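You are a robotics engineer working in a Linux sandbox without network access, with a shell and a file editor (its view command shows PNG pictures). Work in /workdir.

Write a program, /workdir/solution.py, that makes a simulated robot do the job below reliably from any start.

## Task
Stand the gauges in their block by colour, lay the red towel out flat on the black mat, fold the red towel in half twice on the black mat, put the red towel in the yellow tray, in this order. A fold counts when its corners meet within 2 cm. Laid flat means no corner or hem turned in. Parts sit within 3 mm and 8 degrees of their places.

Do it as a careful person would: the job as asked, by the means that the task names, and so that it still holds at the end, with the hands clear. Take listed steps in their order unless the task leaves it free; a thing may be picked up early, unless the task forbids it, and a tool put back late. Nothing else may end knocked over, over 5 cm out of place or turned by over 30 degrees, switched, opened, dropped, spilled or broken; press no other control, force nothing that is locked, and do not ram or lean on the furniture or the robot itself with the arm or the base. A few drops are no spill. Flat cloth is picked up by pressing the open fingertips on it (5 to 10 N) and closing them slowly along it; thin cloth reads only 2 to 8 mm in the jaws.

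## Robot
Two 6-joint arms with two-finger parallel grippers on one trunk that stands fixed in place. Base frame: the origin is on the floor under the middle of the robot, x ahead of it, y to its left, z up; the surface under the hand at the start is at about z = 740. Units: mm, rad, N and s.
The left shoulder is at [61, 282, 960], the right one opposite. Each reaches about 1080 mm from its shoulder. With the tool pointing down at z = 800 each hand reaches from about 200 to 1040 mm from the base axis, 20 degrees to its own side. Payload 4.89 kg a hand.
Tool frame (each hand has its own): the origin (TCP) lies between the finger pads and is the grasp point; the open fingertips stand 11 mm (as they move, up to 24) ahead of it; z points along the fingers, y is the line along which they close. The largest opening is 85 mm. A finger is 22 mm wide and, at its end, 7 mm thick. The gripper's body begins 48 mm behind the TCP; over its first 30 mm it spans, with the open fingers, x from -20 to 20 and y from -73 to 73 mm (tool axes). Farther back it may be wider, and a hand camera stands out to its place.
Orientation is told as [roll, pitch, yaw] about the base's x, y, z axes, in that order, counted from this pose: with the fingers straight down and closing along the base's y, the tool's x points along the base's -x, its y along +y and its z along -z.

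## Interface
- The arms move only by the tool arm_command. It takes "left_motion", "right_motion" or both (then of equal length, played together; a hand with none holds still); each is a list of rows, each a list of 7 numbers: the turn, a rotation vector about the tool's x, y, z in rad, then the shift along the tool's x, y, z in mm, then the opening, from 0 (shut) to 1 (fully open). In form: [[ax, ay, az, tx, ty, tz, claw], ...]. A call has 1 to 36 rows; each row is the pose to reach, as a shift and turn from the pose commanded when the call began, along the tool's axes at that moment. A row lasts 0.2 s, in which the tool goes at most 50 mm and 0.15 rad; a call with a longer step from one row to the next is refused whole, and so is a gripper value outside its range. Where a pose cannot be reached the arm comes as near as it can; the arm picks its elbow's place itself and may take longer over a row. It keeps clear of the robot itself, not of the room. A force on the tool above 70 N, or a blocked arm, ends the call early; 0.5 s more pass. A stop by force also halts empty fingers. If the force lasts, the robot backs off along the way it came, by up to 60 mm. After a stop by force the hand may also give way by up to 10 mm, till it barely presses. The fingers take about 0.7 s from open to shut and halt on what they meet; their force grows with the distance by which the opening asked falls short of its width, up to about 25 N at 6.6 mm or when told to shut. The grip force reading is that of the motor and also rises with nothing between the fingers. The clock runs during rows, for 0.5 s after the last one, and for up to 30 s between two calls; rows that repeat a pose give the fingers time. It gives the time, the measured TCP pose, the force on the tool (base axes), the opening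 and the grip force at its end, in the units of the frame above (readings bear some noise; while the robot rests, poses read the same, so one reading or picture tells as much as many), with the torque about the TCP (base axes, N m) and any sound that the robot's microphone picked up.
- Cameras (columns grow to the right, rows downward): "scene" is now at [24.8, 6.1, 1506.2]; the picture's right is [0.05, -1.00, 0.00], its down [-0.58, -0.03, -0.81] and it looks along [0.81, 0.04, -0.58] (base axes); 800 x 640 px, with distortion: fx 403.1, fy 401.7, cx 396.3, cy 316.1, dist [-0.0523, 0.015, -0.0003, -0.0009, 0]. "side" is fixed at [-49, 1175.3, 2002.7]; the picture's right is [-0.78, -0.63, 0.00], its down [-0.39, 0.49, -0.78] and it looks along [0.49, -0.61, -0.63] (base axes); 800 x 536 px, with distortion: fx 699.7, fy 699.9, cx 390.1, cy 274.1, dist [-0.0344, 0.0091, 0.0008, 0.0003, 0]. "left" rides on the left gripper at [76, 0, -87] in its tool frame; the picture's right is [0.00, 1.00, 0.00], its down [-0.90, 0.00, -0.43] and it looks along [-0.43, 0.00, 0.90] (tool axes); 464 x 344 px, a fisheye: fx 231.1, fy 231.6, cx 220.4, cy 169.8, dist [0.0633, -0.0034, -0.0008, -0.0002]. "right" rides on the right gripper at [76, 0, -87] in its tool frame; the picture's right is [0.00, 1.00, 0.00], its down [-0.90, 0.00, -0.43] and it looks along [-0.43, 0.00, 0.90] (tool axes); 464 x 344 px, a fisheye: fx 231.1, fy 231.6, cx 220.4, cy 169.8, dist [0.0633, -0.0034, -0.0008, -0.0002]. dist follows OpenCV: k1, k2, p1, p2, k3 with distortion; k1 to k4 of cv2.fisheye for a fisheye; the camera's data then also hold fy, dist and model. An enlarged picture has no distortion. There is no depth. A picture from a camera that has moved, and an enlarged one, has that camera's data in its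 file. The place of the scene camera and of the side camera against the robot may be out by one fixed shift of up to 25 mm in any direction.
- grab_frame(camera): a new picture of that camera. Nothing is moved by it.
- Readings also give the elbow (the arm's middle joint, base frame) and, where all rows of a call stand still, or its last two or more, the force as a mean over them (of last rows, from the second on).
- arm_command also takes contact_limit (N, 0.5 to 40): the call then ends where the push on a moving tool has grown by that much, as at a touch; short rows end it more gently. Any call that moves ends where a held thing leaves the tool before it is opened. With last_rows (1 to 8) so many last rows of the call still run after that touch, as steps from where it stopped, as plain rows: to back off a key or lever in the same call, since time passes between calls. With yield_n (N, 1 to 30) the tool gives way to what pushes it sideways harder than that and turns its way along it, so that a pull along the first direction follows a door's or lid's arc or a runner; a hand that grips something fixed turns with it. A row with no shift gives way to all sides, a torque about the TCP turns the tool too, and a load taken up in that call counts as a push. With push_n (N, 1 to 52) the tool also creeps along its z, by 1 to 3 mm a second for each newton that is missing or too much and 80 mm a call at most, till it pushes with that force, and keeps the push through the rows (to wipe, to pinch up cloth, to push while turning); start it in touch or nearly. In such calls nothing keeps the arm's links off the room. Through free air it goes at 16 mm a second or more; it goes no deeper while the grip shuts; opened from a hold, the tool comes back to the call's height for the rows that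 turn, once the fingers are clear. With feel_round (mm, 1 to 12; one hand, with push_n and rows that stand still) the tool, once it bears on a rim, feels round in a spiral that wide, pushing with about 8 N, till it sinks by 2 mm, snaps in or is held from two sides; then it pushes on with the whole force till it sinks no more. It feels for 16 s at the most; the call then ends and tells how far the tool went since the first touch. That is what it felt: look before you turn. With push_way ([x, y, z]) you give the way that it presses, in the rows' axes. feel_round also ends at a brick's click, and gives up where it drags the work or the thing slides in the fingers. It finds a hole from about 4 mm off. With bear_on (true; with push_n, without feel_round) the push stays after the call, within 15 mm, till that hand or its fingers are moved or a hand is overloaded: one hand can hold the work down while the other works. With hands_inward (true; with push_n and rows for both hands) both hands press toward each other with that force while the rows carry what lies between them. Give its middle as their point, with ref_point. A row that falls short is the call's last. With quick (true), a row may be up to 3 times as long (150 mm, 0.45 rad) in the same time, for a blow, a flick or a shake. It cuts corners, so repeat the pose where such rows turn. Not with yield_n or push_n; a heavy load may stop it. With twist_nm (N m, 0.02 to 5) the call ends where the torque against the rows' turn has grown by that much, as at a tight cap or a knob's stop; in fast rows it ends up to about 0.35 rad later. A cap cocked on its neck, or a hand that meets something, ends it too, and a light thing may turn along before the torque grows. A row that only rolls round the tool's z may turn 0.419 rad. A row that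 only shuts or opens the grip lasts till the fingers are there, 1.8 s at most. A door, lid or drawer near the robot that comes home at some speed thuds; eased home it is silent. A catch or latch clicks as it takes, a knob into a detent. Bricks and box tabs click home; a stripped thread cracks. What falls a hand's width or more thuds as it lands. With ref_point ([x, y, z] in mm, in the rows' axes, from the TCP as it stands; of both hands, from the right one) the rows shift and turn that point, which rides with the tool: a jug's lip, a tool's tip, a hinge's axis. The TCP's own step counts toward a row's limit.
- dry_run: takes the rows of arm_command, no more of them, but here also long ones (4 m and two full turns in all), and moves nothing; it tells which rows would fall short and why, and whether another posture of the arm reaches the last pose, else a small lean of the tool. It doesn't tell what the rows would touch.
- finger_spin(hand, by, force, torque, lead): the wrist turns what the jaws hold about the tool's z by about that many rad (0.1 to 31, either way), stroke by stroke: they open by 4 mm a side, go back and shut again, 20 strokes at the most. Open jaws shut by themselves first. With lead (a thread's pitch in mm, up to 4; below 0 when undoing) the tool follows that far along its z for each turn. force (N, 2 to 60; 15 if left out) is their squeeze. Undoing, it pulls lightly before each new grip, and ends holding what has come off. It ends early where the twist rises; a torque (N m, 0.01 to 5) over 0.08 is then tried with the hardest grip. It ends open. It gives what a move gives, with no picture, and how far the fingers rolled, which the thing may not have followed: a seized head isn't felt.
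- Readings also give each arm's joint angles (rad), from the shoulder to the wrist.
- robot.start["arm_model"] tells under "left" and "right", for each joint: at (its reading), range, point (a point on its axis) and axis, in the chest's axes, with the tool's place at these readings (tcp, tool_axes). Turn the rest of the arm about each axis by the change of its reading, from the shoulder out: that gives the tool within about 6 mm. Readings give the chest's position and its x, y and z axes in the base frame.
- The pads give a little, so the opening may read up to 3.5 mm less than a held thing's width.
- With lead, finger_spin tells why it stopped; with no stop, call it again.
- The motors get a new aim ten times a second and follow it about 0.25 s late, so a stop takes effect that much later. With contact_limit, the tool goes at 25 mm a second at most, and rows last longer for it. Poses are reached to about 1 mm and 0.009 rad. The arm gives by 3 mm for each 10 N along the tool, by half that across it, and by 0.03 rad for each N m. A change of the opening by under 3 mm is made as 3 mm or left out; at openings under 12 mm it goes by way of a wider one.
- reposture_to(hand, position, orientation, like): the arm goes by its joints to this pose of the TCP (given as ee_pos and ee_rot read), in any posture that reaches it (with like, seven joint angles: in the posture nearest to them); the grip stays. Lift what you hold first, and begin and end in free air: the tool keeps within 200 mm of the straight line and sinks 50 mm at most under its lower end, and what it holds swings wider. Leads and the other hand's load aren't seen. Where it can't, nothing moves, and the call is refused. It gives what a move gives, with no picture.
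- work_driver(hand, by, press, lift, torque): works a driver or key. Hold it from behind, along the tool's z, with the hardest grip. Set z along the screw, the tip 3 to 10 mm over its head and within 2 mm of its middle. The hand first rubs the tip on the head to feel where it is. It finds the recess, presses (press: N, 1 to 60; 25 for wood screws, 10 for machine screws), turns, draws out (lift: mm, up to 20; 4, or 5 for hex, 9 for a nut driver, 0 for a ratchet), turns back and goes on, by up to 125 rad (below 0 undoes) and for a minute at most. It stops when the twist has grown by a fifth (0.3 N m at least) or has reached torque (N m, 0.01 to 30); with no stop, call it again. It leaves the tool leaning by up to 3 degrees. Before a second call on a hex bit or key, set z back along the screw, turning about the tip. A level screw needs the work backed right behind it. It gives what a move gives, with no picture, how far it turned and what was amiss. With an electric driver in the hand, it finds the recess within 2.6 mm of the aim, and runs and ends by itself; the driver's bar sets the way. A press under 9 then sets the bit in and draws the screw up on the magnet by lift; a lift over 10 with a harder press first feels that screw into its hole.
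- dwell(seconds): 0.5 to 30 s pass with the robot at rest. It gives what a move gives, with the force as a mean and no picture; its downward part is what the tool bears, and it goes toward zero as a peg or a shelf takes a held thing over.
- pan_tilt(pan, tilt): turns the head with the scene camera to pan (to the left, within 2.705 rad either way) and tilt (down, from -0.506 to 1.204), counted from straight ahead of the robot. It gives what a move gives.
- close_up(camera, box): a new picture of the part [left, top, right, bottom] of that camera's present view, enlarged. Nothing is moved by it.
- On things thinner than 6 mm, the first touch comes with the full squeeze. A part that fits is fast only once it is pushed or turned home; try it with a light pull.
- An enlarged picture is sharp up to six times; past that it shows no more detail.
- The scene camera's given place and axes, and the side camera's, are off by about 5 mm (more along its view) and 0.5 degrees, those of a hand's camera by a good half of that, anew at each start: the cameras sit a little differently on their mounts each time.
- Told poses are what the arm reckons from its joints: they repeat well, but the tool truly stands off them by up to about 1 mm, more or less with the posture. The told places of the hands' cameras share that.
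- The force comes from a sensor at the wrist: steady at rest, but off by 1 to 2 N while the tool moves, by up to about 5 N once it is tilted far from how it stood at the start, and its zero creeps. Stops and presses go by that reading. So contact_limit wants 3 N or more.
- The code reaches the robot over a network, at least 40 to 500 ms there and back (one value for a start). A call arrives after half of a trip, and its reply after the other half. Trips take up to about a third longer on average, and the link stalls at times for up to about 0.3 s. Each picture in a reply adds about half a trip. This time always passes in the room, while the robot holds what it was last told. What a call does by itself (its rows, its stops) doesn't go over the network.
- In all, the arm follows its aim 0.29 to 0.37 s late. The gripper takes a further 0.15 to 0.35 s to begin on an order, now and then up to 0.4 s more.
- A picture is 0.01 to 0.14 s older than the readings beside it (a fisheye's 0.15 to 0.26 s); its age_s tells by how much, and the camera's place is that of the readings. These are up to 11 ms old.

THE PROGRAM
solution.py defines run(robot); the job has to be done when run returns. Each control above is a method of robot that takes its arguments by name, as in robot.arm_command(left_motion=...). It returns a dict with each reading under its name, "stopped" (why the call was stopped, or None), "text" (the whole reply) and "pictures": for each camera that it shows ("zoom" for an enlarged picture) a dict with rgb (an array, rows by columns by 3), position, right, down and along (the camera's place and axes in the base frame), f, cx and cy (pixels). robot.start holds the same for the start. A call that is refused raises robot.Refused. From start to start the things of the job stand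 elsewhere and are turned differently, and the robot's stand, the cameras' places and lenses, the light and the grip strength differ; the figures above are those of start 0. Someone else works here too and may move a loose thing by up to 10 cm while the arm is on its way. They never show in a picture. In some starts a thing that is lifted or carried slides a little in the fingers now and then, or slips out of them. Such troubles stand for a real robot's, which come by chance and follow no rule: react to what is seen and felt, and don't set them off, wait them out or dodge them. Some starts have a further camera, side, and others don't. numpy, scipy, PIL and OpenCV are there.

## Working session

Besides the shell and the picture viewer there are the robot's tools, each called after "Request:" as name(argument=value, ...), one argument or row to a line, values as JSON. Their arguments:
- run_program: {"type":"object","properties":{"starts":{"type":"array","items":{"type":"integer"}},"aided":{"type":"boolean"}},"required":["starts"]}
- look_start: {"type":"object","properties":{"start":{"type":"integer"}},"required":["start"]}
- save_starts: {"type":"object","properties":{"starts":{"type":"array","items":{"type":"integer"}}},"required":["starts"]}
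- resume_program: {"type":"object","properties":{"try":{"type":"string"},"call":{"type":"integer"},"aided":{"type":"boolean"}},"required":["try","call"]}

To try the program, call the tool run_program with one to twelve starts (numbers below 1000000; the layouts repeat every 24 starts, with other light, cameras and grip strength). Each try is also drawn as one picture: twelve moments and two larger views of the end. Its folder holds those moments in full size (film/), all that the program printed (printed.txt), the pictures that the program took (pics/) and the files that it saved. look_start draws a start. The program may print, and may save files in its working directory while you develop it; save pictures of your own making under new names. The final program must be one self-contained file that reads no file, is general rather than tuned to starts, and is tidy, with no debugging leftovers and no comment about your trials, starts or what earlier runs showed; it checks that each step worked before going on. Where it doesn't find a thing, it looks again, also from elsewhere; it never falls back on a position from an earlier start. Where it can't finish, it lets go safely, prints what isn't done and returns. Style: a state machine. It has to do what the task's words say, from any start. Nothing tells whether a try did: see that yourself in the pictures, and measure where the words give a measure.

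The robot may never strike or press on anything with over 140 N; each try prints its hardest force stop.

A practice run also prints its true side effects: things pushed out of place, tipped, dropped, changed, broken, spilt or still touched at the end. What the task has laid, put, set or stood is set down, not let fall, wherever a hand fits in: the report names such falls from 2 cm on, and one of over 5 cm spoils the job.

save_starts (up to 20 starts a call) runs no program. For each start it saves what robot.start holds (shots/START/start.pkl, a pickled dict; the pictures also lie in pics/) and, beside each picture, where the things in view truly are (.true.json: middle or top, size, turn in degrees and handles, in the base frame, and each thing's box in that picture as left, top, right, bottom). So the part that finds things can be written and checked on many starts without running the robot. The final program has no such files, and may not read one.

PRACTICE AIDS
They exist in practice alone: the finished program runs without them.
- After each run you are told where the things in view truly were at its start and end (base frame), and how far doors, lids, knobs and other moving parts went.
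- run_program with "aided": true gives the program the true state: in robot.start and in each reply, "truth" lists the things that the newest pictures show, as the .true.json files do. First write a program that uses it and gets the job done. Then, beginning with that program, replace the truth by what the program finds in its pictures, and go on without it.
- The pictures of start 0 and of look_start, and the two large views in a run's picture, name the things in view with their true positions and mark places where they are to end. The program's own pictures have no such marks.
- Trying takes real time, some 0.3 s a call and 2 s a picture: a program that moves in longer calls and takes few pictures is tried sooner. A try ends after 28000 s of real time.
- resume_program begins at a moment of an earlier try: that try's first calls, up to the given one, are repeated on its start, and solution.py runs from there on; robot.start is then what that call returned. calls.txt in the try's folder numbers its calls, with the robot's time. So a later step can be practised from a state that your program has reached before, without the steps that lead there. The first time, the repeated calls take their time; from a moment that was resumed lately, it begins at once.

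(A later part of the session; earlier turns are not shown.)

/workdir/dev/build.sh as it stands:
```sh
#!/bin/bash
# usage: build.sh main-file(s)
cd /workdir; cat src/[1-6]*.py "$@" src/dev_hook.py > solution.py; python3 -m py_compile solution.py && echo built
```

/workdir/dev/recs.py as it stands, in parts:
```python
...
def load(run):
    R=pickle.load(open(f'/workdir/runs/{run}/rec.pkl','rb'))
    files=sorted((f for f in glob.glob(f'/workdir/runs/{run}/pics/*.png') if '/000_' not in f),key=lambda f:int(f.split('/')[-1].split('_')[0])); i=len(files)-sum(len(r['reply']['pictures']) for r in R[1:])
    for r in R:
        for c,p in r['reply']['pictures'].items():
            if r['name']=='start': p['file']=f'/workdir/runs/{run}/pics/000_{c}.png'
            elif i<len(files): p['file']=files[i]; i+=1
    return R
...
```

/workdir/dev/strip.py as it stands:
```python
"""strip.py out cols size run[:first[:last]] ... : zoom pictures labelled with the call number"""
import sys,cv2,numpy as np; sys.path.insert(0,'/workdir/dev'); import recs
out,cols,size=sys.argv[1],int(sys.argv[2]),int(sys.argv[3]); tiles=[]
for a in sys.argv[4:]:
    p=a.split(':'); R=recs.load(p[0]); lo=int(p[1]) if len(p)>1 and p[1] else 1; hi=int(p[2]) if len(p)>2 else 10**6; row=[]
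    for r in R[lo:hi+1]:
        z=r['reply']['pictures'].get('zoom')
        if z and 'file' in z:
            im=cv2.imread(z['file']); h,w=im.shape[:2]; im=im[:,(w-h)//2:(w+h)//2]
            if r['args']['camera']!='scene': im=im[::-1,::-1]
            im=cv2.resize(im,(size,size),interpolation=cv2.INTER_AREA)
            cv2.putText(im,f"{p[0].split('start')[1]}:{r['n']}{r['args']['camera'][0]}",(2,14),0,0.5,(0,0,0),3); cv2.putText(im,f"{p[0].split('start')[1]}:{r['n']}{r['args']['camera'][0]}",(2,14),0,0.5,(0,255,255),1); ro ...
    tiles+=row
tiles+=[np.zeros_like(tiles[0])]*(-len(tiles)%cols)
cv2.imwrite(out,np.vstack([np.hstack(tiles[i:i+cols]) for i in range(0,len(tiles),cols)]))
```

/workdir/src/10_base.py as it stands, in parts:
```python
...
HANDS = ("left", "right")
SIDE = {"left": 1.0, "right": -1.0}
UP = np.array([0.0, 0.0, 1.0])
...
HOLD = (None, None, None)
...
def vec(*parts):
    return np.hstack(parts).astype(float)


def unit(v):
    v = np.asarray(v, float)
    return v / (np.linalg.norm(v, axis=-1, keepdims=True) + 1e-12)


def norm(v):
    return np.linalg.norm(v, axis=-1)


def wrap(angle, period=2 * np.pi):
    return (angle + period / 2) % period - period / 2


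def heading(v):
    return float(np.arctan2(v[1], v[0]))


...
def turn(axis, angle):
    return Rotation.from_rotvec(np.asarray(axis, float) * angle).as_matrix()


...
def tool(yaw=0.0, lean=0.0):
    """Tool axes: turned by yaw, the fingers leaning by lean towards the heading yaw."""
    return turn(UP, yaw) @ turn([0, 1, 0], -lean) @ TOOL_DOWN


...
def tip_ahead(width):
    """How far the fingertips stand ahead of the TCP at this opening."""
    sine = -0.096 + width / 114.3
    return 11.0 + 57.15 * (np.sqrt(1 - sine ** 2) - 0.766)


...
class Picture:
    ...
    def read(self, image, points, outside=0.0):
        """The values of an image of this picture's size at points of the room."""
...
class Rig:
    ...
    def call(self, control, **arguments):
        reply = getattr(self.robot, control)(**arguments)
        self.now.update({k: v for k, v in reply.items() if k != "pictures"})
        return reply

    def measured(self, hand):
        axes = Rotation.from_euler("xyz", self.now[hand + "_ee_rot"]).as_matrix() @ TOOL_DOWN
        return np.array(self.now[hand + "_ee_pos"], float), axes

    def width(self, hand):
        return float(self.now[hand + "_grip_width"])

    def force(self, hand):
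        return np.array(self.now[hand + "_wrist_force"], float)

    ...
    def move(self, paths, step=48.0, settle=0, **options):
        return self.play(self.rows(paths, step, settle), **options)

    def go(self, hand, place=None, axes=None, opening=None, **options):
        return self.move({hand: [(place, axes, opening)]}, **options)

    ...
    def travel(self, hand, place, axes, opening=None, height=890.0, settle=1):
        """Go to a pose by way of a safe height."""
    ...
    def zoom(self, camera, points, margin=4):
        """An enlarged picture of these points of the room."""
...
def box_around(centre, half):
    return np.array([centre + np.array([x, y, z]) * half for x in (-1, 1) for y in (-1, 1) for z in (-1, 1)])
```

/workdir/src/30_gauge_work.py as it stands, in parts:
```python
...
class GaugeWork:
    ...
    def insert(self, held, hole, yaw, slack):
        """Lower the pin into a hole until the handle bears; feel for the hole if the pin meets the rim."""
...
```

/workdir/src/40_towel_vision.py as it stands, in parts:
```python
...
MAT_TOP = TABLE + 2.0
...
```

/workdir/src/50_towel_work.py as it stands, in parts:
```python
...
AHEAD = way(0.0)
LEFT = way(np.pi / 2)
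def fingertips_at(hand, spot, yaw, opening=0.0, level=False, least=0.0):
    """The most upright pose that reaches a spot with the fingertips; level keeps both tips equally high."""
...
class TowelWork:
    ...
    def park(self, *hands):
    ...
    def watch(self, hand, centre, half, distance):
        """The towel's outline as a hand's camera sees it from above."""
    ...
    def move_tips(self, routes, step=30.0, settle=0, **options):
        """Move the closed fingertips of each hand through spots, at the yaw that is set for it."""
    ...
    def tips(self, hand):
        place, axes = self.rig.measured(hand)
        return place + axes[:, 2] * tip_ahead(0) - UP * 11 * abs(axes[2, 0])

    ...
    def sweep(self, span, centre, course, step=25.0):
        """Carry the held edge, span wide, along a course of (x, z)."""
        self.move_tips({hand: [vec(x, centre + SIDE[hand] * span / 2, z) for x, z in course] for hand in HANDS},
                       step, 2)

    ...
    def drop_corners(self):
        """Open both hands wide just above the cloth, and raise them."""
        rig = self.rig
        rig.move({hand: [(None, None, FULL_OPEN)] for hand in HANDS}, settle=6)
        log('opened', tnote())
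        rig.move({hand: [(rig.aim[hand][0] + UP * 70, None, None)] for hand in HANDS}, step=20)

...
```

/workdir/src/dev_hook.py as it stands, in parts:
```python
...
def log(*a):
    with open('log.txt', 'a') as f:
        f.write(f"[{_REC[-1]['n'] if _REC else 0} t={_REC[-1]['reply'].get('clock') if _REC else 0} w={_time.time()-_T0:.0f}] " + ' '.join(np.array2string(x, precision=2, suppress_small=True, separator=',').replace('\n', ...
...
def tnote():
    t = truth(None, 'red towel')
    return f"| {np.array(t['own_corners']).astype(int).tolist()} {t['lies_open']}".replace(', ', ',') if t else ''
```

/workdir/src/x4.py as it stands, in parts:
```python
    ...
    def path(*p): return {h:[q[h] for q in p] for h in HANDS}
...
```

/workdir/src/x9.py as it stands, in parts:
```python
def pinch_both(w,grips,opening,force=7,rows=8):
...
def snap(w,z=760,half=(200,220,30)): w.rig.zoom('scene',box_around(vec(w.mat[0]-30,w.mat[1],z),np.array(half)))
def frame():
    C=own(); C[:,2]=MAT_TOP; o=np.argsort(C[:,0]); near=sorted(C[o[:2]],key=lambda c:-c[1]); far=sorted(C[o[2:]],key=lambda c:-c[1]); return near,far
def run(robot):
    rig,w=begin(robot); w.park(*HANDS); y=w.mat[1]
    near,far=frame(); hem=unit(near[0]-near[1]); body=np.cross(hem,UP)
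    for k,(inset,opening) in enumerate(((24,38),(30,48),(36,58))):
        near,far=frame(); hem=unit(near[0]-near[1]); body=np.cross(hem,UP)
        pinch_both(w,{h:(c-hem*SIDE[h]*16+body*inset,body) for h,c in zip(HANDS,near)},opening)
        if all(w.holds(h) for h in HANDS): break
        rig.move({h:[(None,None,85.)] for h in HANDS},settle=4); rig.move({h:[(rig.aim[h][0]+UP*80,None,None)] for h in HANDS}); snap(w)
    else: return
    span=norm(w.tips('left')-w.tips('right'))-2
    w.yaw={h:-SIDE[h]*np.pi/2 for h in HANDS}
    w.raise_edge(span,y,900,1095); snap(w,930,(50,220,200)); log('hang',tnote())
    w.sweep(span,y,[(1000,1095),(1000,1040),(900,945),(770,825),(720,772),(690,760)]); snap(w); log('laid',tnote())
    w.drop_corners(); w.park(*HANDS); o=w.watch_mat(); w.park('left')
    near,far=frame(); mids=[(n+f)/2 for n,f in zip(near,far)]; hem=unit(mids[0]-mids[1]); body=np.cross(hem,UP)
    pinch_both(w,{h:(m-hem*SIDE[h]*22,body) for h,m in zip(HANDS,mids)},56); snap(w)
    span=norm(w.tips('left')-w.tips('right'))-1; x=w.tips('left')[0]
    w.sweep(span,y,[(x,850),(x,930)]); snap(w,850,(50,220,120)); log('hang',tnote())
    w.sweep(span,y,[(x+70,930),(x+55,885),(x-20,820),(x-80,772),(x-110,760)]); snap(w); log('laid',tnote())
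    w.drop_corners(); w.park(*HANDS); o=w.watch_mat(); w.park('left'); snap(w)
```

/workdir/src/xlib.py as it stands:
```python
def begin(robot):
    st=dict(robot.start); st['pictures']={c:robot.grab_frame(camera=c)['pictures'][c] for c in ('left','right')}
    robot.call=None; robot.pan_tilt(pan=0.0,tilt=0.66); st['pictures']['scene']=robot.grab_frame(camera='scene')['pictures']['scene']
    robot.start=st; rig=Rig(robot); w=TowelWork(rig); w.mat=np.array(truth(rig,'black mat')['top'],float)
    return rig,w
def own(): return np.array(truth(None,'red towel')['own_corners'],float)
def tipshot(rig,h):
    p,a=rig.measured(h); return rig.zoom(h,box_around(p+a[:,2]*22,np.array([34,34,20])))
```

Request:
resume_program(
  try="009_start14",
  call=45,
  aided=true,
)

```text
start 14: the program ran to its end; ended at 240 s after 34 calls; force stops 0; side effects: none; picture: runs/012_start14/film.png
truly, at the start (base frame, mm): red pin gauge middle [717.0, 318.0, 750.0], turned -177.0 degrees; orange pin gauge middle [807.0, 220.0, 774.0], turned -90.0 degrees; yellow pin gauge middle [670.0, 206.0, 770.0], turned -164.0 degrees; green pin gauge middle [848.0, 299.0, 770.0], turned -2.0 degrees; blue pin gauge middle [670.0, 351.0, 770.0], turned -129.0 degrees; black pin gauge middle [847.0, 239.0, 770.0], turned 3.0 degrees; red towel middle [739.0, -459.0, 759.0], its own corners [[736.0, -489.0, 741.0], [766.0, -545.0, 762.0], [738.0, -514.0, 766.0], [676.0, -359.0, 741.0]], 24% lying open; black mat top [850.0, -70.0, 742.0], turned -90.0 degrees; towel tray top [1039.0, -463.0, 744.0], turned -86.0 degrees
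truly, at the end (base frame, mm): red pin gauge middle [717.0, 318.0, 750.0], turned -177.0 degrees; orange pin gauge middle [807.0, 220.0, 774.0], turned -90.0 degrees; yellow pin gauge middle [670.0, 206.0, 770.0], turned -164.0 degrees; green pin gauge middle [848.0, 299.0, 770.0], turned -2.0 degrees; blue pin gauge middle [670.0, 351.0, 770.0], turned -129.0 degrees; black pin gauge middle [847.0, 239.0, 770.0], turned 3.0 degrees; red towel middle [784.0, -75.0, 745.0], its own corners [[841.0, 84.0, 751.0], [871.0, 85.0, 753.0], [869.0, -241.0, 743.0], [837.0, -222.0, 744.0]], 55% lying open; black mat top [850.0, -70.0, 742.0], turned -90.0 degrees; towel tray top [1039.0, -463.0, 744.0], turned -86.0 degrees; grey drip stand middle [780.0, 270.0, 752.0], turned -90.0 degrees
```

```bash
cd /workdir; cut -c1-330 runs/012_start14/log.txt; python3 dev/strip.py dev/v.png 4 400 012_start14
```

```text
[7 t=161.4 w=66] closed [(6.4, array([ 0.1, -2.4,  6.1]), array([708.26609512,  39.13740497, 743.91449628])), (2.5, array([-0.3,  2.2,  7. ]), array([ 740.34899231, -247.01355552,  743.41503872]))] None
[8 t=163.6 w=76] pinched [2.5, 2.5] | [[980,84,749],[694,56,743],[729,-268,743],[953,-189,762]] 0.89
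[11 t=None w=103] hang | [[896,83,817],[900,87,1075],[896,-231,1078],[901,-217,828]] 0.09
[13 t=None w=142] laid | [[965,85,749],[687,90,743],[678,-231,748],[963,-219,743]] 0.88
[14 t=180.0 w=151] opened | [[965,85,749],[688,89,744],[680,-231,743],[963,-219,743]] 0.88
[18 t=None w=162] outline 0.89 [([679.0, 97.0], 1.8, [80, 70]), ([683.0, -245.0], 3.4, [130, 30]), ([970.0, 89.0], 0.8, [270, 310]), ([981.0, -221.0], 2.6, [310, 50]), ([936.0, -245.0], 4.8, [50, 230])] | [[965,85,749],[688,89,744],[680,-231,743],[963,-219,743]] 0.88
[21 t=210.8 w=225] closed [(7.6, array([-2. ,  0.7,  5.9]), array([825.94924067,  64.57163503, 743.75801352])), (2.0, array([0.6, 0.1, 6.8]), array([ 822.84935901, -202.54382345,  743.22533934]))] None
[22 t=212.4 w=234] pinched [2.5, 2.0] | [[946,87,749],[689,88,743],[680,-229,743],[948,-224,743]] 0.78
[25 t=None w=255] hang | [[837,83,803],[816,84,770],[808,-236,770],[817,-218,808]] 0.1
[27 t=None w=280] laid | [[841,84,751],[871,85,753],[869,-241,743],[837,-222,744]] 0.52
[28 t=225.7 w=287] opened | [[841,84,751],[871,85,753],[869,-241,743],[837,-222,744]] 0.55
[32 t=None w=298] outline 0.54 [([695.0, 89.0], 0.9, [340, 180]), ([697.0, -246.0], 0.7, [170, 340]), ([873.0, 92.0], 1.3, [180, 330]), ([869.0, -247.0], 0.9, [270, 170])] | [[841,84,751],[871,85,753],[869,-241,743],[837,-222,744]] 0.55
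```

View /workdir/dev/v.png

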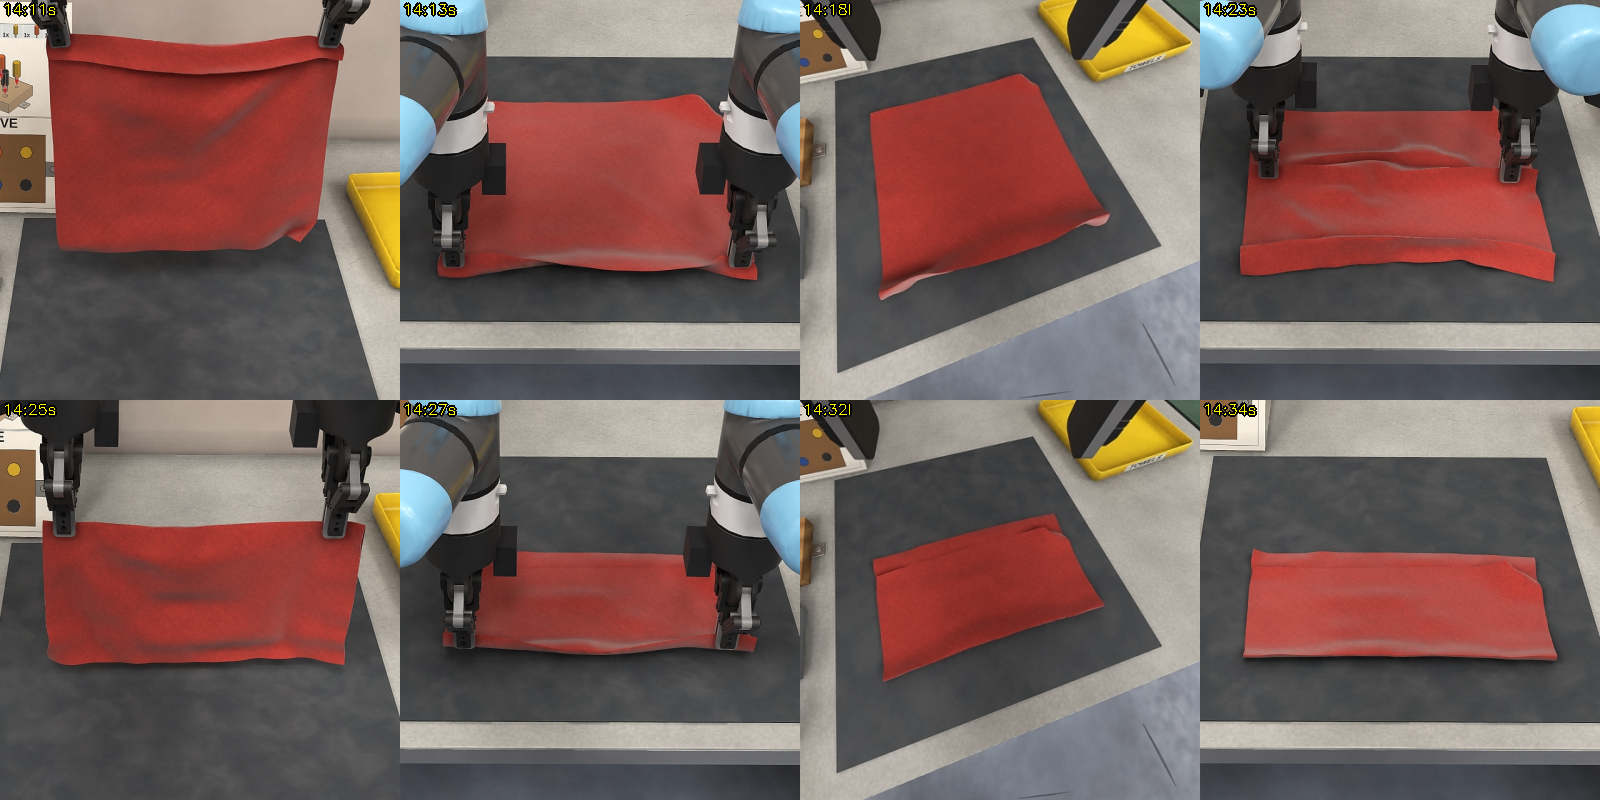

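```bash
cd /workdir; python3 - <<'E'
import sys,cv2,numpy as np; sys.path.insert(0,'dev'); import recs
R=recs.load('012_start14')
def im(n): return cv2.imread(R[n]['reply']['pictures']['zoom']['file'])
print(im(11).shape,im(18).shape)
a=im(11); h,w=a.shape[:2]; a=cv2.resize(a[int(h*.4):int(h*.7),w//2+int(h*.08):w//2+int(h*.38)],(500,500))
b=im(18)[::-1,::-1]; h,w=b.shape[:2]; b=cv2.resize(b[int(h*.12):int(h*.37),w//2-int(h*.05):w//2+int(h*.2)],(500,500),interpolation=cv2.INTER_CUBIC)
c=im(34); h,w=c.shape[:2]; c=cv2.resize(c[int(h*.3):int(h*.55),w//2+int(h*.17):w//2+int(h*.42)],(500,500),interpolation=cv2.INTER_CUBIC)
cv2.imwrite('dev/v.png',np.hstack([a,b,c]))
E
```

```text
(640, 800, 3) (464, 464, 3)
```

View /workdir/dev/v.png

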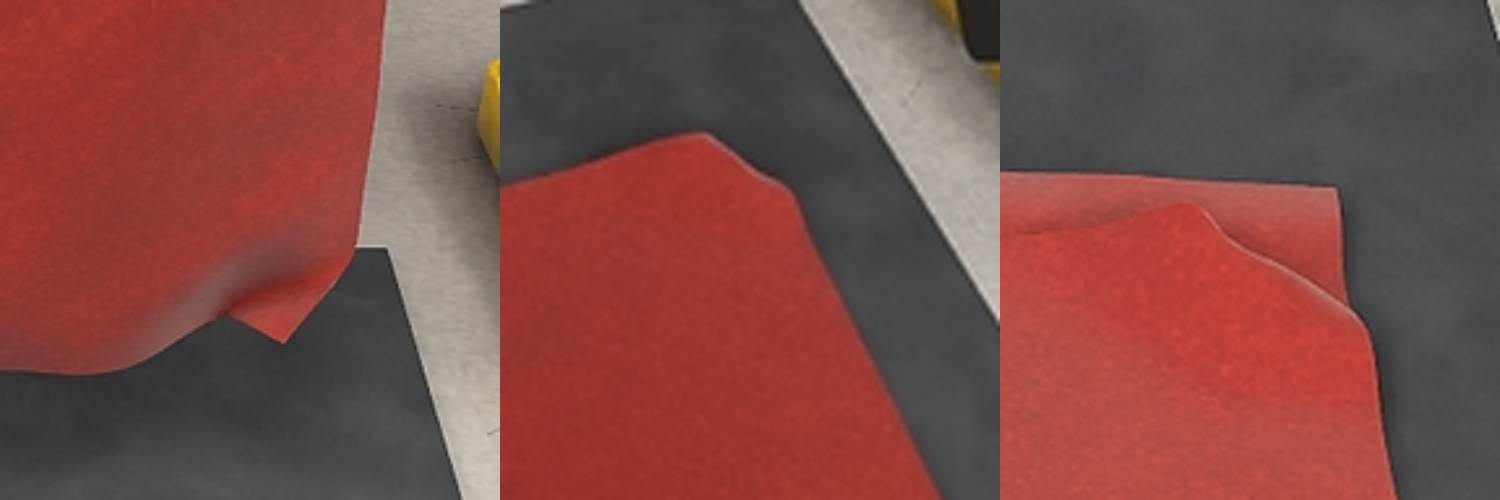

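```bash
cd /workdir; python3 - <<'E'
s=open('src/x9.py').read()
i=s.index('def run(robot)')
lib=open('src/xlib.py').read()+s[:i]+'''
def rub(w,strokes,force=5,opening=0.,step=6):
    rig=w.rig; paths={}; ups={}
    for h,(a,b) in strokes.items():
        w.yaw[h]=heading(a-(60,420*SIDE[h],0))
        far=max((a,b),key=lambda p:norm(p[:2]-(60,420*SIDE[h])))
        p,ax=fingertips_at(h,far,w.yaw[h],opening,True); paths[h]=(p+a-far,p+b-far,ax)
    rig.move({h:[(vec(rig.aim[h][0][:2],max(rig.aim[h][0][2],860)),None,None),(vec(a[:2],860),ax,opening),HOLD,(a+UP*4,None,None)] for h,(a,b,ax) in paths.items()},settle=2)
    r=rig.move({h:[HOLD]*6+[(b+UP*4,None,None)] for h,(a,b,ax) in paths.items()},step=step,settle=2,push_n=force)
    log('rubbed',[(rig.force(h),w.tips(h).round()) for h in strokes],r['stopped'],tnote())
    for h in strokes: rig.aim[h]=(rig.measured(h)[0],paths[h][2])
    rig.move({h:[(rig.aim[h][0]+UP*15,None,None),(rig.aim[h][0]+UP*110,None,None)] for h in strokes},step=30,settle=1)
    log('lifted',tnote())
'''
open('src/xlib.py','w').write(lib)
E
cat > src/x10.py <<'E'
def run(robot):
    rig,w=begin(robot); w.park(*HANDS); y=w.mat[1]
    near,far=frame()
    rub(w,{h:(c-AHEAD*35-LEFT*SIDE[h]*50,c+AHEAD*15-LEFT*SIDE[h]*50) for h,c in zip(HANDS,far)}); w.park(*HANDS); snap(w)
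    near,far=frame()
    rub(w,{h:(c+AHEAD*18-LEFT*SIDE[h]*20,c-AHEAD*50-LEFT*SIDE[h]*20+LEFT*20) for h,c in zip(HANDS,near)}); w.park(*HANDS); snap(w)
    near,far=frame(); c=far[1]; d=unit(near[0]-c)
    rig.zoom('scene',box_around(c,np.array([60,60,10])))
    rub(w,{'right':(c+d*25,c-d*5)}); w.park(*HANDS); snap(w)
    rig.zoom('scene',box_around(c,np.array([60,60,10])))
    near,far=frame(); c=far[0]; d=unit(near[1]-c)
    rub(w,{'left':(c+d*12,c+d*11)},force=15); w.park(*HANDS); snap(w)
    rig.call('dwell',seconds=20); log('waited',tnote())
E
dev/build.sh src/xlib.py src/x10.py
```

```text
built
```

Request:
resume_program(
  try="012_start14",
  call=61,
  aided=true,
)

```text
start 14: the program ran to its end; ended at 270 s after 27 calls; force stops 0; side effects: none; picture: runs/013_start14/film.png
truly, at the start (base frame, mm): red pin gauge middle [717.0, 318.0, 750.0], turned -177.0 degrees; orange pin gauge middle [807.0, 220.0, 774.0], turned -90.0 degrees; yellow pin gauge middle [670.0, 206.0, 770.0], turned -164.0 degrees; green pin gauge middle [848.0, 299.0, 770.0], turned -2.0 degrees; blue pin gauge middle [670.0, 351.0, 770.0], turned -129.0 degrees; black pin gauge middle [847.0, 239.0, 770.0], turned 3.0 degrees; red towel middle [739.0, -459.0, 759.0], its own corners [[736.0, -489.0, 741.0], [766.0, -545.0, 762.0], [738.0, -514.0, 766.0], [676.0, -359.0, 741.0]], 24% lying open; black mat top [850.0, -70.0, 742.0], turned -90.0 degrees; towel tray top [1039.0, -463.0, 744.0], turned -86.0 degrees
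truly, at the end (base frame, mm): red pin gauge middle [717.0, 318.0, 750.0], turned -177.0 degrees; orange pin gauge middle [807.0, 220.0, 774.0], turned -90.0 degrees; yellow pin gauge middle [670.0, 206.0, 770.0], turned -164.0 degrees; green pin gauge middle [848.0, 299.0, 770.0], turned -2.0 degrees; blue pin gauge middle [670.0, 351.0, 770.0], turned -129.0 degrees; black pin gauge middle [847.0, 239.0, 770.0], turned 3.0 degrees; red towel middle [807.0, -81.0, 743.0], its own corners [[959.0, 80.0, 749.0], [640.0, 78.0, 743.0], [652.0, -245.0, 743.0], [975.0, -239.0, 743.0]], 99% lying open; black mat top [850.0, -70.0, 742.0], turned -90.0 degrees; towel tray top [1039.0, -463.0, 744.0], turned -86.0 degrees; grey drip stand middle [780.0, 270.0, 752.0], turned -90.0 degrees
```

```bash
cd /workdir; head -12 runs/012_start14/calls.txt | cut -c1-100; cut -c1-330 runs/013_start14/log.txt | sed 's/array//g'; python3 dev/strip.py dev/v.png 3 450 013_start14
```

```text
1 3.1 s arm_command
2 4.5 s pan_tilt
3 4.9 s grab_frame
4 8.5 s arm_command
5 8.9 s close_up
6 12.9 s arm_command
7 14.8 s arm_command
8 24.2 s arm_command
9 25.8 s arm_command
10 31.8 s arm_command
11 38.4 s arm_command
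12 43.0 s arm_command
[6 t=197.3 w=172] rubbed [(([-0.8, -1. ,  1.9]), ([982.,  35., 743.])), (([-4. ,  0.4,  4.4]), ([ 977., -168.,  742.]))] None | [[995,86,751],[683,72,743],[692,-240,744],[984,-208,745]] 0.95
[7 t=199.5 w=178] lifted | [[995,87,749],[683,72,743],[692,-240,744],[984,-208,745]] 0.95
[11 t=213.0 w=220] rubbed [(([ 2.9, -1.1,  5.1]), ([635.,  72., 743.])), (([ 2.8, -1.2,  5.1]), ([ 645., -202.,  743.]))] None | [[942,98,749],[617,89,742],[628,-220,743],[956,-220,743]] 0.96
[12 t=215.3 w=228] lifted | [[943,98,749],[619,89,741],[629,-221,744],[955,-220,743]] 0.97
[17 t=227.6 w=270] rubbed [(([-3.2,  3.1,  5.2]), ([ 959., -221.,  743.]))] None | [[958,80,750],[640,78,743],[652,-245,744],[977,-240,743]] 0.99
[18 t=229.8 w=278] lifted | [[958,80,750],[640,78,743],[652,-245,743],[975,-239,743]] 0.99
[23 t=241.6 w=309] rubbed [(([-6.5,  1.9, 14.3]), ([950.,  70., 742.]))] None | [[959,81,743],[640,78,743],[652,-245,743],[975,-239,743]] 0.99
[24 t=243.8 w=316] lifted | [[959,80,749],[640,78,743],[652,-245,743],[975,-239,743]] 0.99
[27 t=269.6 w=355] waited | [[959,80,749],[640,78,743],[652,-245,743],[975,-239,743]] 0.99
```

View /workdir/dev/v.png

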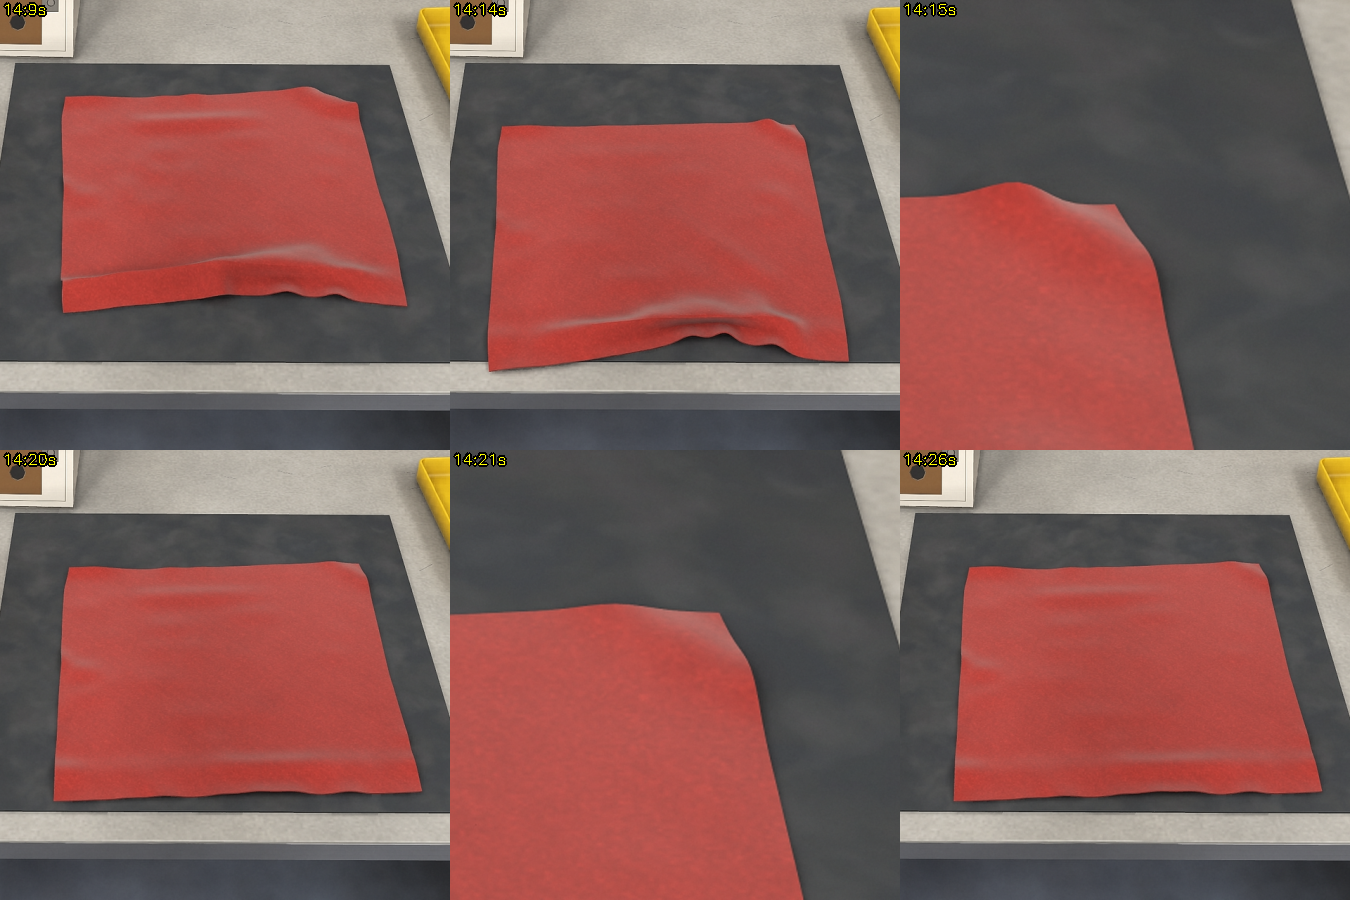

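```bash
cd /workdir
cat > src/x11.py <<'E'
def run(robot):
    rig,w=begin(robot); w.park(*HANDS); y=w.mat[1]
    near,far=frame(); mids=[(n+f)/2 for n,f in zip(near,far)]; hem=unit(mids[0]-mids[1]); body=np.cross(hem,UP)
    pinch_both(w,{h:(m-hem*SIDE[h]*22,body) for h,m in zip(HANDS,mids)},56)
    span=norm(w.tips('left')-w.tips('right'))-1; x=w.tips('left')[0]; w.yaw={h:-SIDE[h]*np.pi/2 for h in HANDS}
    w.sweep(span,y,[(x,850),(x,920)]); snap(w,850,(50,220,120)); log('hang',tnote())
    w.sweep(span,y,[(920,920),(910,880),(850,820),(785,772),(750,760)]); log('laid',tnote())
    w.drop_corners(); w.park(*HANDS); snap(w); log('fold1',tnote())
    C=own(); a=C[np.argsort(C[:,1])]; r,l=a[:2].mean(0),a[2:].mean(0); hem=unit(vec((l-r)[:2],0)); body=np.cross(hem,UP)
    mid=vec(((l+r)/2)[:2],MAT_TOP+2)-body*82
    pinch_both(w,{'right':(mid,hem)},56,9); snap(w,780,(120,200,40))
    p=w.tips('right')
    w.move_tips({'right':[vec(p[:2],920)]},25,2); snap(w,850,(120,150,120)); log('hang',rig.width('right'),tnote())
    w.move_tips({'right':[vec(p[0],p[1]+d,z) for d,z in ((90,920),(80,880),(20,820),(-45,774),(-80,762))]},25,2); log('laid',tnote())
    rig.move({'right':[(None,None,85.)]},settle=6); rig.go('right',rig.aim['right'][0]+UP*70,step=20); w.park(*HANDS); snap(w,750,(120,120,10)); log('fold2',tnote())
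    w.watch('left',vec(p[:2],MAT_TOP),np.array([110,110]),300)
E
dev/build.sh src/xlib.py src/x11.py
```

```text
built
```

Request:
resume_program(
  try="013_start14",
  call=86,
  aided=true,
)

```text
start 14: the program ran to its end; ended at 323 s after 27 calls; force stops 0; side effects: none; picture: runs/014_start14/film.png
truly, at the start (base frame, mm): red pin gauge middle [717.0, 318.0, 750.0], turned -177.0 degrees; orange pin gauge middle [807.0, 220.0, 774.0], turned -90.0 degrees; yellow pin gauge middle [670.0, 206.0, 770.0], turned -164.0 degrees; green pin gauge middle [848.0, 299.0, 770.0], turned -2.0 degrees; blue pin gauge middle [670.0, 351.0, 770.0], turned -129.0 degrees; black pin gauge middle [847.0, 239.0, 770.0], turned 3.0 degrees; red towel middle [739.0, -459.0, 759.0], its own corners [[736.0, -489.0, 741.0], [766.0, -545.0, 762.0], [738.0, -514.0, 766.0], [676.0, -359.0, 741.0]], 24% lying open; black mat top [850.0, -70.0, 742.0], turned -90.0 degrees; towel tray top [1039.0, -463.0, 744.0], turned -86.0 degrees
truly, at the end (base frame, mm): red pin gauge middle [717.0, 318.0, 750.0], turned -177.0 degrees; orange pin gauge middle [807.0, 220.0, 774.0], turned -90.0 degrees; yellow pin gauge middle [670.0, 206.0, 770.0], turned -164.0 degrees; green pin gauge middle [848.0, 299.0, 770.0], turned -2.0 degrees; blue pin gauge middle [670.0, 351.0, 770.0], turned -129.0 degrees; black pin gauge middle [847.0, 239.0, 770.0], turned 3.0 degrees; red towel middle [813.0, -69.0, 758.0], its own corners [[914.0, -16.0, 750.0], [791.0, 25.0, 752.0], [807.0, -123.0, 743.0], [881.0, -30.0, 743.0]], 25% lying open; black mat top [850.0, -70.0, 742.0], turned -90.0 degrees; towel tray top [1039.0, -463.0, 744.0], turned -86.0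 degrees; grey drip stand middle [780.0, 270.0, 752.0], turned -90.0 degrees
```

```bash
cd /workdir; cat > dev/lg.sh <<'E'
#!/bin/bash
sed -E 's/array//g; s/ t=[^]]*\]/]/; s/([0-9])\.[0-9]{3,}/\1/g; s/ +/ /g' /workdir/runs/$1/log.txt | cut -c1-${2:-220}
E
chmod +x dev/lg.sh; dev/lg.sh 014_start14; python3 dev/strip.py dev/v.png 3 420 014_start14
```

```text
[6] closed [(7.3, ([0.9, 0.4, 8.5]), ([800, 56, 744])), (2.5, ([-5.5, -0.2, 8.1]), ([ 813, -219, 743]))] None
[7] pinched [2.5, 2.5] | [[942,82,749],[660,80,743],[670,-247,744],[955,-239,743]] 0.9
[9] hang | [[810,90,777],[795,90,774],[789,-232,774],[796,-224,776]] 0.09
[10] laid | [[891,89,752],[892,89,750],[887,-235,743],[892,-231,743]] 0.47
[11] opened | [[891,89,752],[892,89,750],[887,-235,743],[892,-231,743]] 0.5
[14] fold1 | [[891,89,752],[892,89,750],[887,-235,743],[892,-231,743]] 0.5
[16] closed [(2.0, ([-0.3, 1.8, 8.6]), ([809, -70, 743]))] None
[17] pinched [2.0] | [[888,75,749],[891,89,752],[887,-235,743],[891,-216,743]] 0.46
[20] hang 2.00 | [[883,-60,772],[791,25,752],[820,-181,743],[876,-79,770]] 0.19
[21] laid | [[905,-24,756],[791,25,752],[807,-123,743],[881,-30,743]] 0.23
[25] fold2 | [[914,-16,750],[791,25,752],[807,-123,743],[881,-30,743]] 0.25
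[27] outline 0.25 [([724.0, -79.0], 5.3, [40, 20]), ([711.0, -32.0], 2.1, [40, 40]), ([915.0, -11.0], 1.6, [40, 160]), ([789.0, 30.0], 0.7, [80, 50]), ([895.0, -170.0], 0.9, [160, 110]), ([773.0, -166.0], 1.8, [120, 70])
```

View /workdir/dev/v.png

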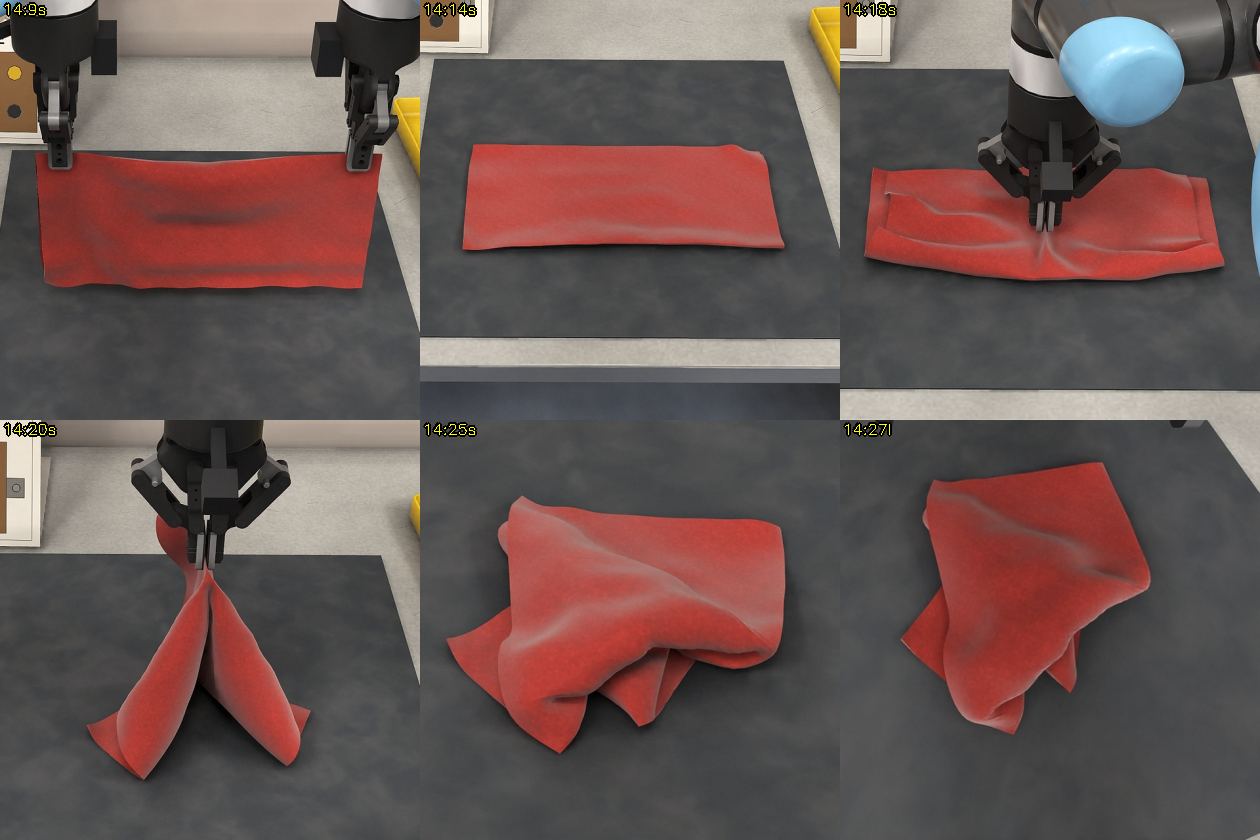

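```bash
cd /workdir
cat > src/x12.py <<'E'
def run(robot):
    rig,w=begin(robot); w.park(*HANDS); h='right'
    def hemmid():
        C=own(); a=C[np.argsort(C[:,1])]; r,l=a[:2].mean(0),a[2:].mean(0); hem=unit(vec((l-r)[:2],0)); return vec(((l+r)/2)[:2],MAT_TOP+3),hem,np.cross(hem,UP)
    for force,lean,inset in ((18,0,14),(35,0,14),(14,0.5,8)):
        m,hem,out=hemmid(); yaw=heading(out); op=56.
        ax=tool(yaw,lean); edge=m-out*inset
        p=edge-ax[:,2]*tip_ahead(op)-ax[:,0]*11*(lean>0)*np.sign(-ax[2,0])
        rig.travel(h,p+UP*3,ax,op,height=860,settle=2); down=(ax.T@-UP).tolist()
        rig.move({h:[HOLD]*9},push_n=force,push_way=down,bear_on=True); log('pressed',force,lean,w.tips(h)-(tip_ahead(0)-tip_ahead(op))*ax[:,2],rig.force(h)); rig.aim[h]=(rig.measured(h)[0],ax)
        rig.move({h:[(None,None,op*s) for s in vec(1,1,1,np.linspace(1,0.4,7)[1:],.4,.4)]},push_n=force,push_way=down,bear_on=True); rig.aim[h]=(rig.measured(h)[0],ax)
        log('closed',rig.width(h),rig.force(h),tnote()); rig.zoom('scene',box_around(m,np.array([70,190,20])))
        rig.move({h:[(None,None,op*s) for s in vec(.4,.4,np.linspace(0.4,1,7)[1:],1,1,1)]},push_n=force,push_way=down); rig.aim[h]=(rig.measured(h)[0],ax)
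        rig.go(h,rig.aim[h][0]+UP*60,step=20); log('restored',tnote())
    m,hem,out=hemmid(); op=50.; yaw=wrap(heading(out)+np.pi/2); 
    ax=turn(np.cross(UP,out),0.09)@tool(yaw)
    side=np.sign(ax[:,1]@out)
    outer=vec((m+out*5)[:2],MAT_TOP); p=outer-ax[:,2]*tip_ahead(op)-ax[:,1]*side*op/2
    rig.travel(h,p+UP*3,ax,op,height=860,settle=2); p=rig.aim[h][0]
    rig.move({h:[HOLD]*8+[(p-out*(op/2)*(1-s),None,op*s) for s in vec(np.linspace(1,0.5,9)[1:],.5,.5)]},push_n=7,bear_on=True); rig.aim[h]=(rig.measured(h)[0],ax); p=rig.aim[h][0]
    log('wall',rig.width(h),rig.force(h),tnote()); tipshot(rig,h)
    rig.move({h:[HOLD]*2+[(p-out*(op/2)*(.5-s),None,op*s) for s in vec(np.linspace(.5,0,9)[1:],0,0,0)]},push_n=7); rig.aim[h]=(rig.measured(h)[0],ax)
    tipshot(rig,h)
    rig.go(h,rig.aim[h][0]+UP*30,step=10,settle=2); log('wall up',rig.width(h),tnote()); tipshot(rig,h)
E
dev/build.sh src/xlib.py src/x12.py
```

```text
built
```

Request:
resume_program(
  try="014_start14",
  call=100,
  aided=true,
)

```text
start 14: the program ran to its end; ended at 375 s after 29 calls; force stops 0; side effects: shop towel is still touched; picture: runs/015_start14/film.png
truly, at the start (base frame, mm): red pin gauge middle [717.0, 318.0, 750.0], turned -177.0 degrees; orange pin gauge middle [807.0, 220.0, 774.0], turned -90.0 degrees; yellow pin gauge middle [670.0, 206.0, 770.0], turned -164.0 degrees; green pin gauge middle [848.0, 299.0, 770.0], turned -2.0 degrees; blue pin gauge middle [670.0, 351.0, 770.0], turned -129.0 degrees; black pin gauge middle [847.0, 239.0, 770.0], turned 3.0 degrees; red towel middle [739.0, -459.0, 759.0], its own corners [[736.0, -489.0, 741.0], [766.0, -545.0, 762.0], [738.0, -514.0, 766.0], [676.0, -359.0, 741.0]], 24% lying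 open; black mat top [850.0, -70.0, 742.0], turned -90.0 degrees; towel tray top [1039.0, -463.0, 744.0], turned -86.0 degrees
truly, at the end (base frame, mm): red pin gauge middle [717.0, 318.0, 750.0], turned -177.0 degrees; orange pin gauge middle [807.0, 220.0, 774.0], turned -90.0 degrees; yellow pin gauge middle [670.0, 206.0, 770.0], turned -164.0 degrees; green pin gauge middle [848.0, 299.0, 770.0], turned -2.0 degrees; blue pin gauge middle [670.0, 351.0, 770.0], turned -129.0 degrees; black pin gauge middle [847.0, 239.0, 770.0], turned 3.0 degrees; red towel middle [826.0, -72.0, 752.0], its own corners [[917.0, 24.0, 779.0], [893.0, 78.0, 752.0], [889.0, -229.0, 743.0], [918.0, -138.0, 743.0]], 44% lying open; black mat top [850.0, -70.0, 742.0], turned -90.0 degrees; towel tray top [1039.0, -463.0, 744.0], turned -86.0 degrees; grey drip stand middle [780.0, 270.0, 752.0], turned -90.0 degrees; yellow tray middle [1039.0, -463.0, 755.0], turned -86.0 degrees
```

```bash
cd /workdir; dev/lg.sh 015_start14; python3 dev/strip.py dev/v.png 3 400 015_start14
```

```text
[6] pressed 18 0 [876.77,-71.92,743.67] [-6.8,-0.3,19.2]
[7] closed 19.30 [-1.1, 0.8,17.5] | [[910,68,750],[891,89,752],[887,-235,743],[905,-212,743]] 0.5
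[10] restored | [[910,67,750],[891,89,752],[887,-235,743],[905,-212,743]] 0.5
[12] pressed 35 0 [884.54,-71.52,742.94] [-10.7, -1. , 35. ]
[13] closed 23.50 [-2.5,-1. ,35.7] | [[921,54,745],[891,89,753],[887,-235,743],[914,-197,743]] 0.49
[16] restored | [[928,41,747],[891,89,753],[887,-235,743],[926,-175,743]] 0.5
[18] pressed 14 0.50 [910.04,-69.7 ,743.01] [-3.4, 0.9,14.5]
[19] closed 22.40 [-1.3, 7. ,14.3] | [[940,18,752],[891,89,752],[887,-235,743],[936,-159,743]] 0.49
[22] restored | [[943,19,747],[891,89,753],[887,-235,743],[934,-166,743]] 0.5
[24] wall 25.20 [3.7,0.2,6.8] | [[943,20,749],[891,89,752],[887,-234,743],[933,-159,743]] 0.48
[28] wall up 3.90 | [[917,24,779],[893,78,752],[889,-229,743],[918,-138,743]] 0.44
```

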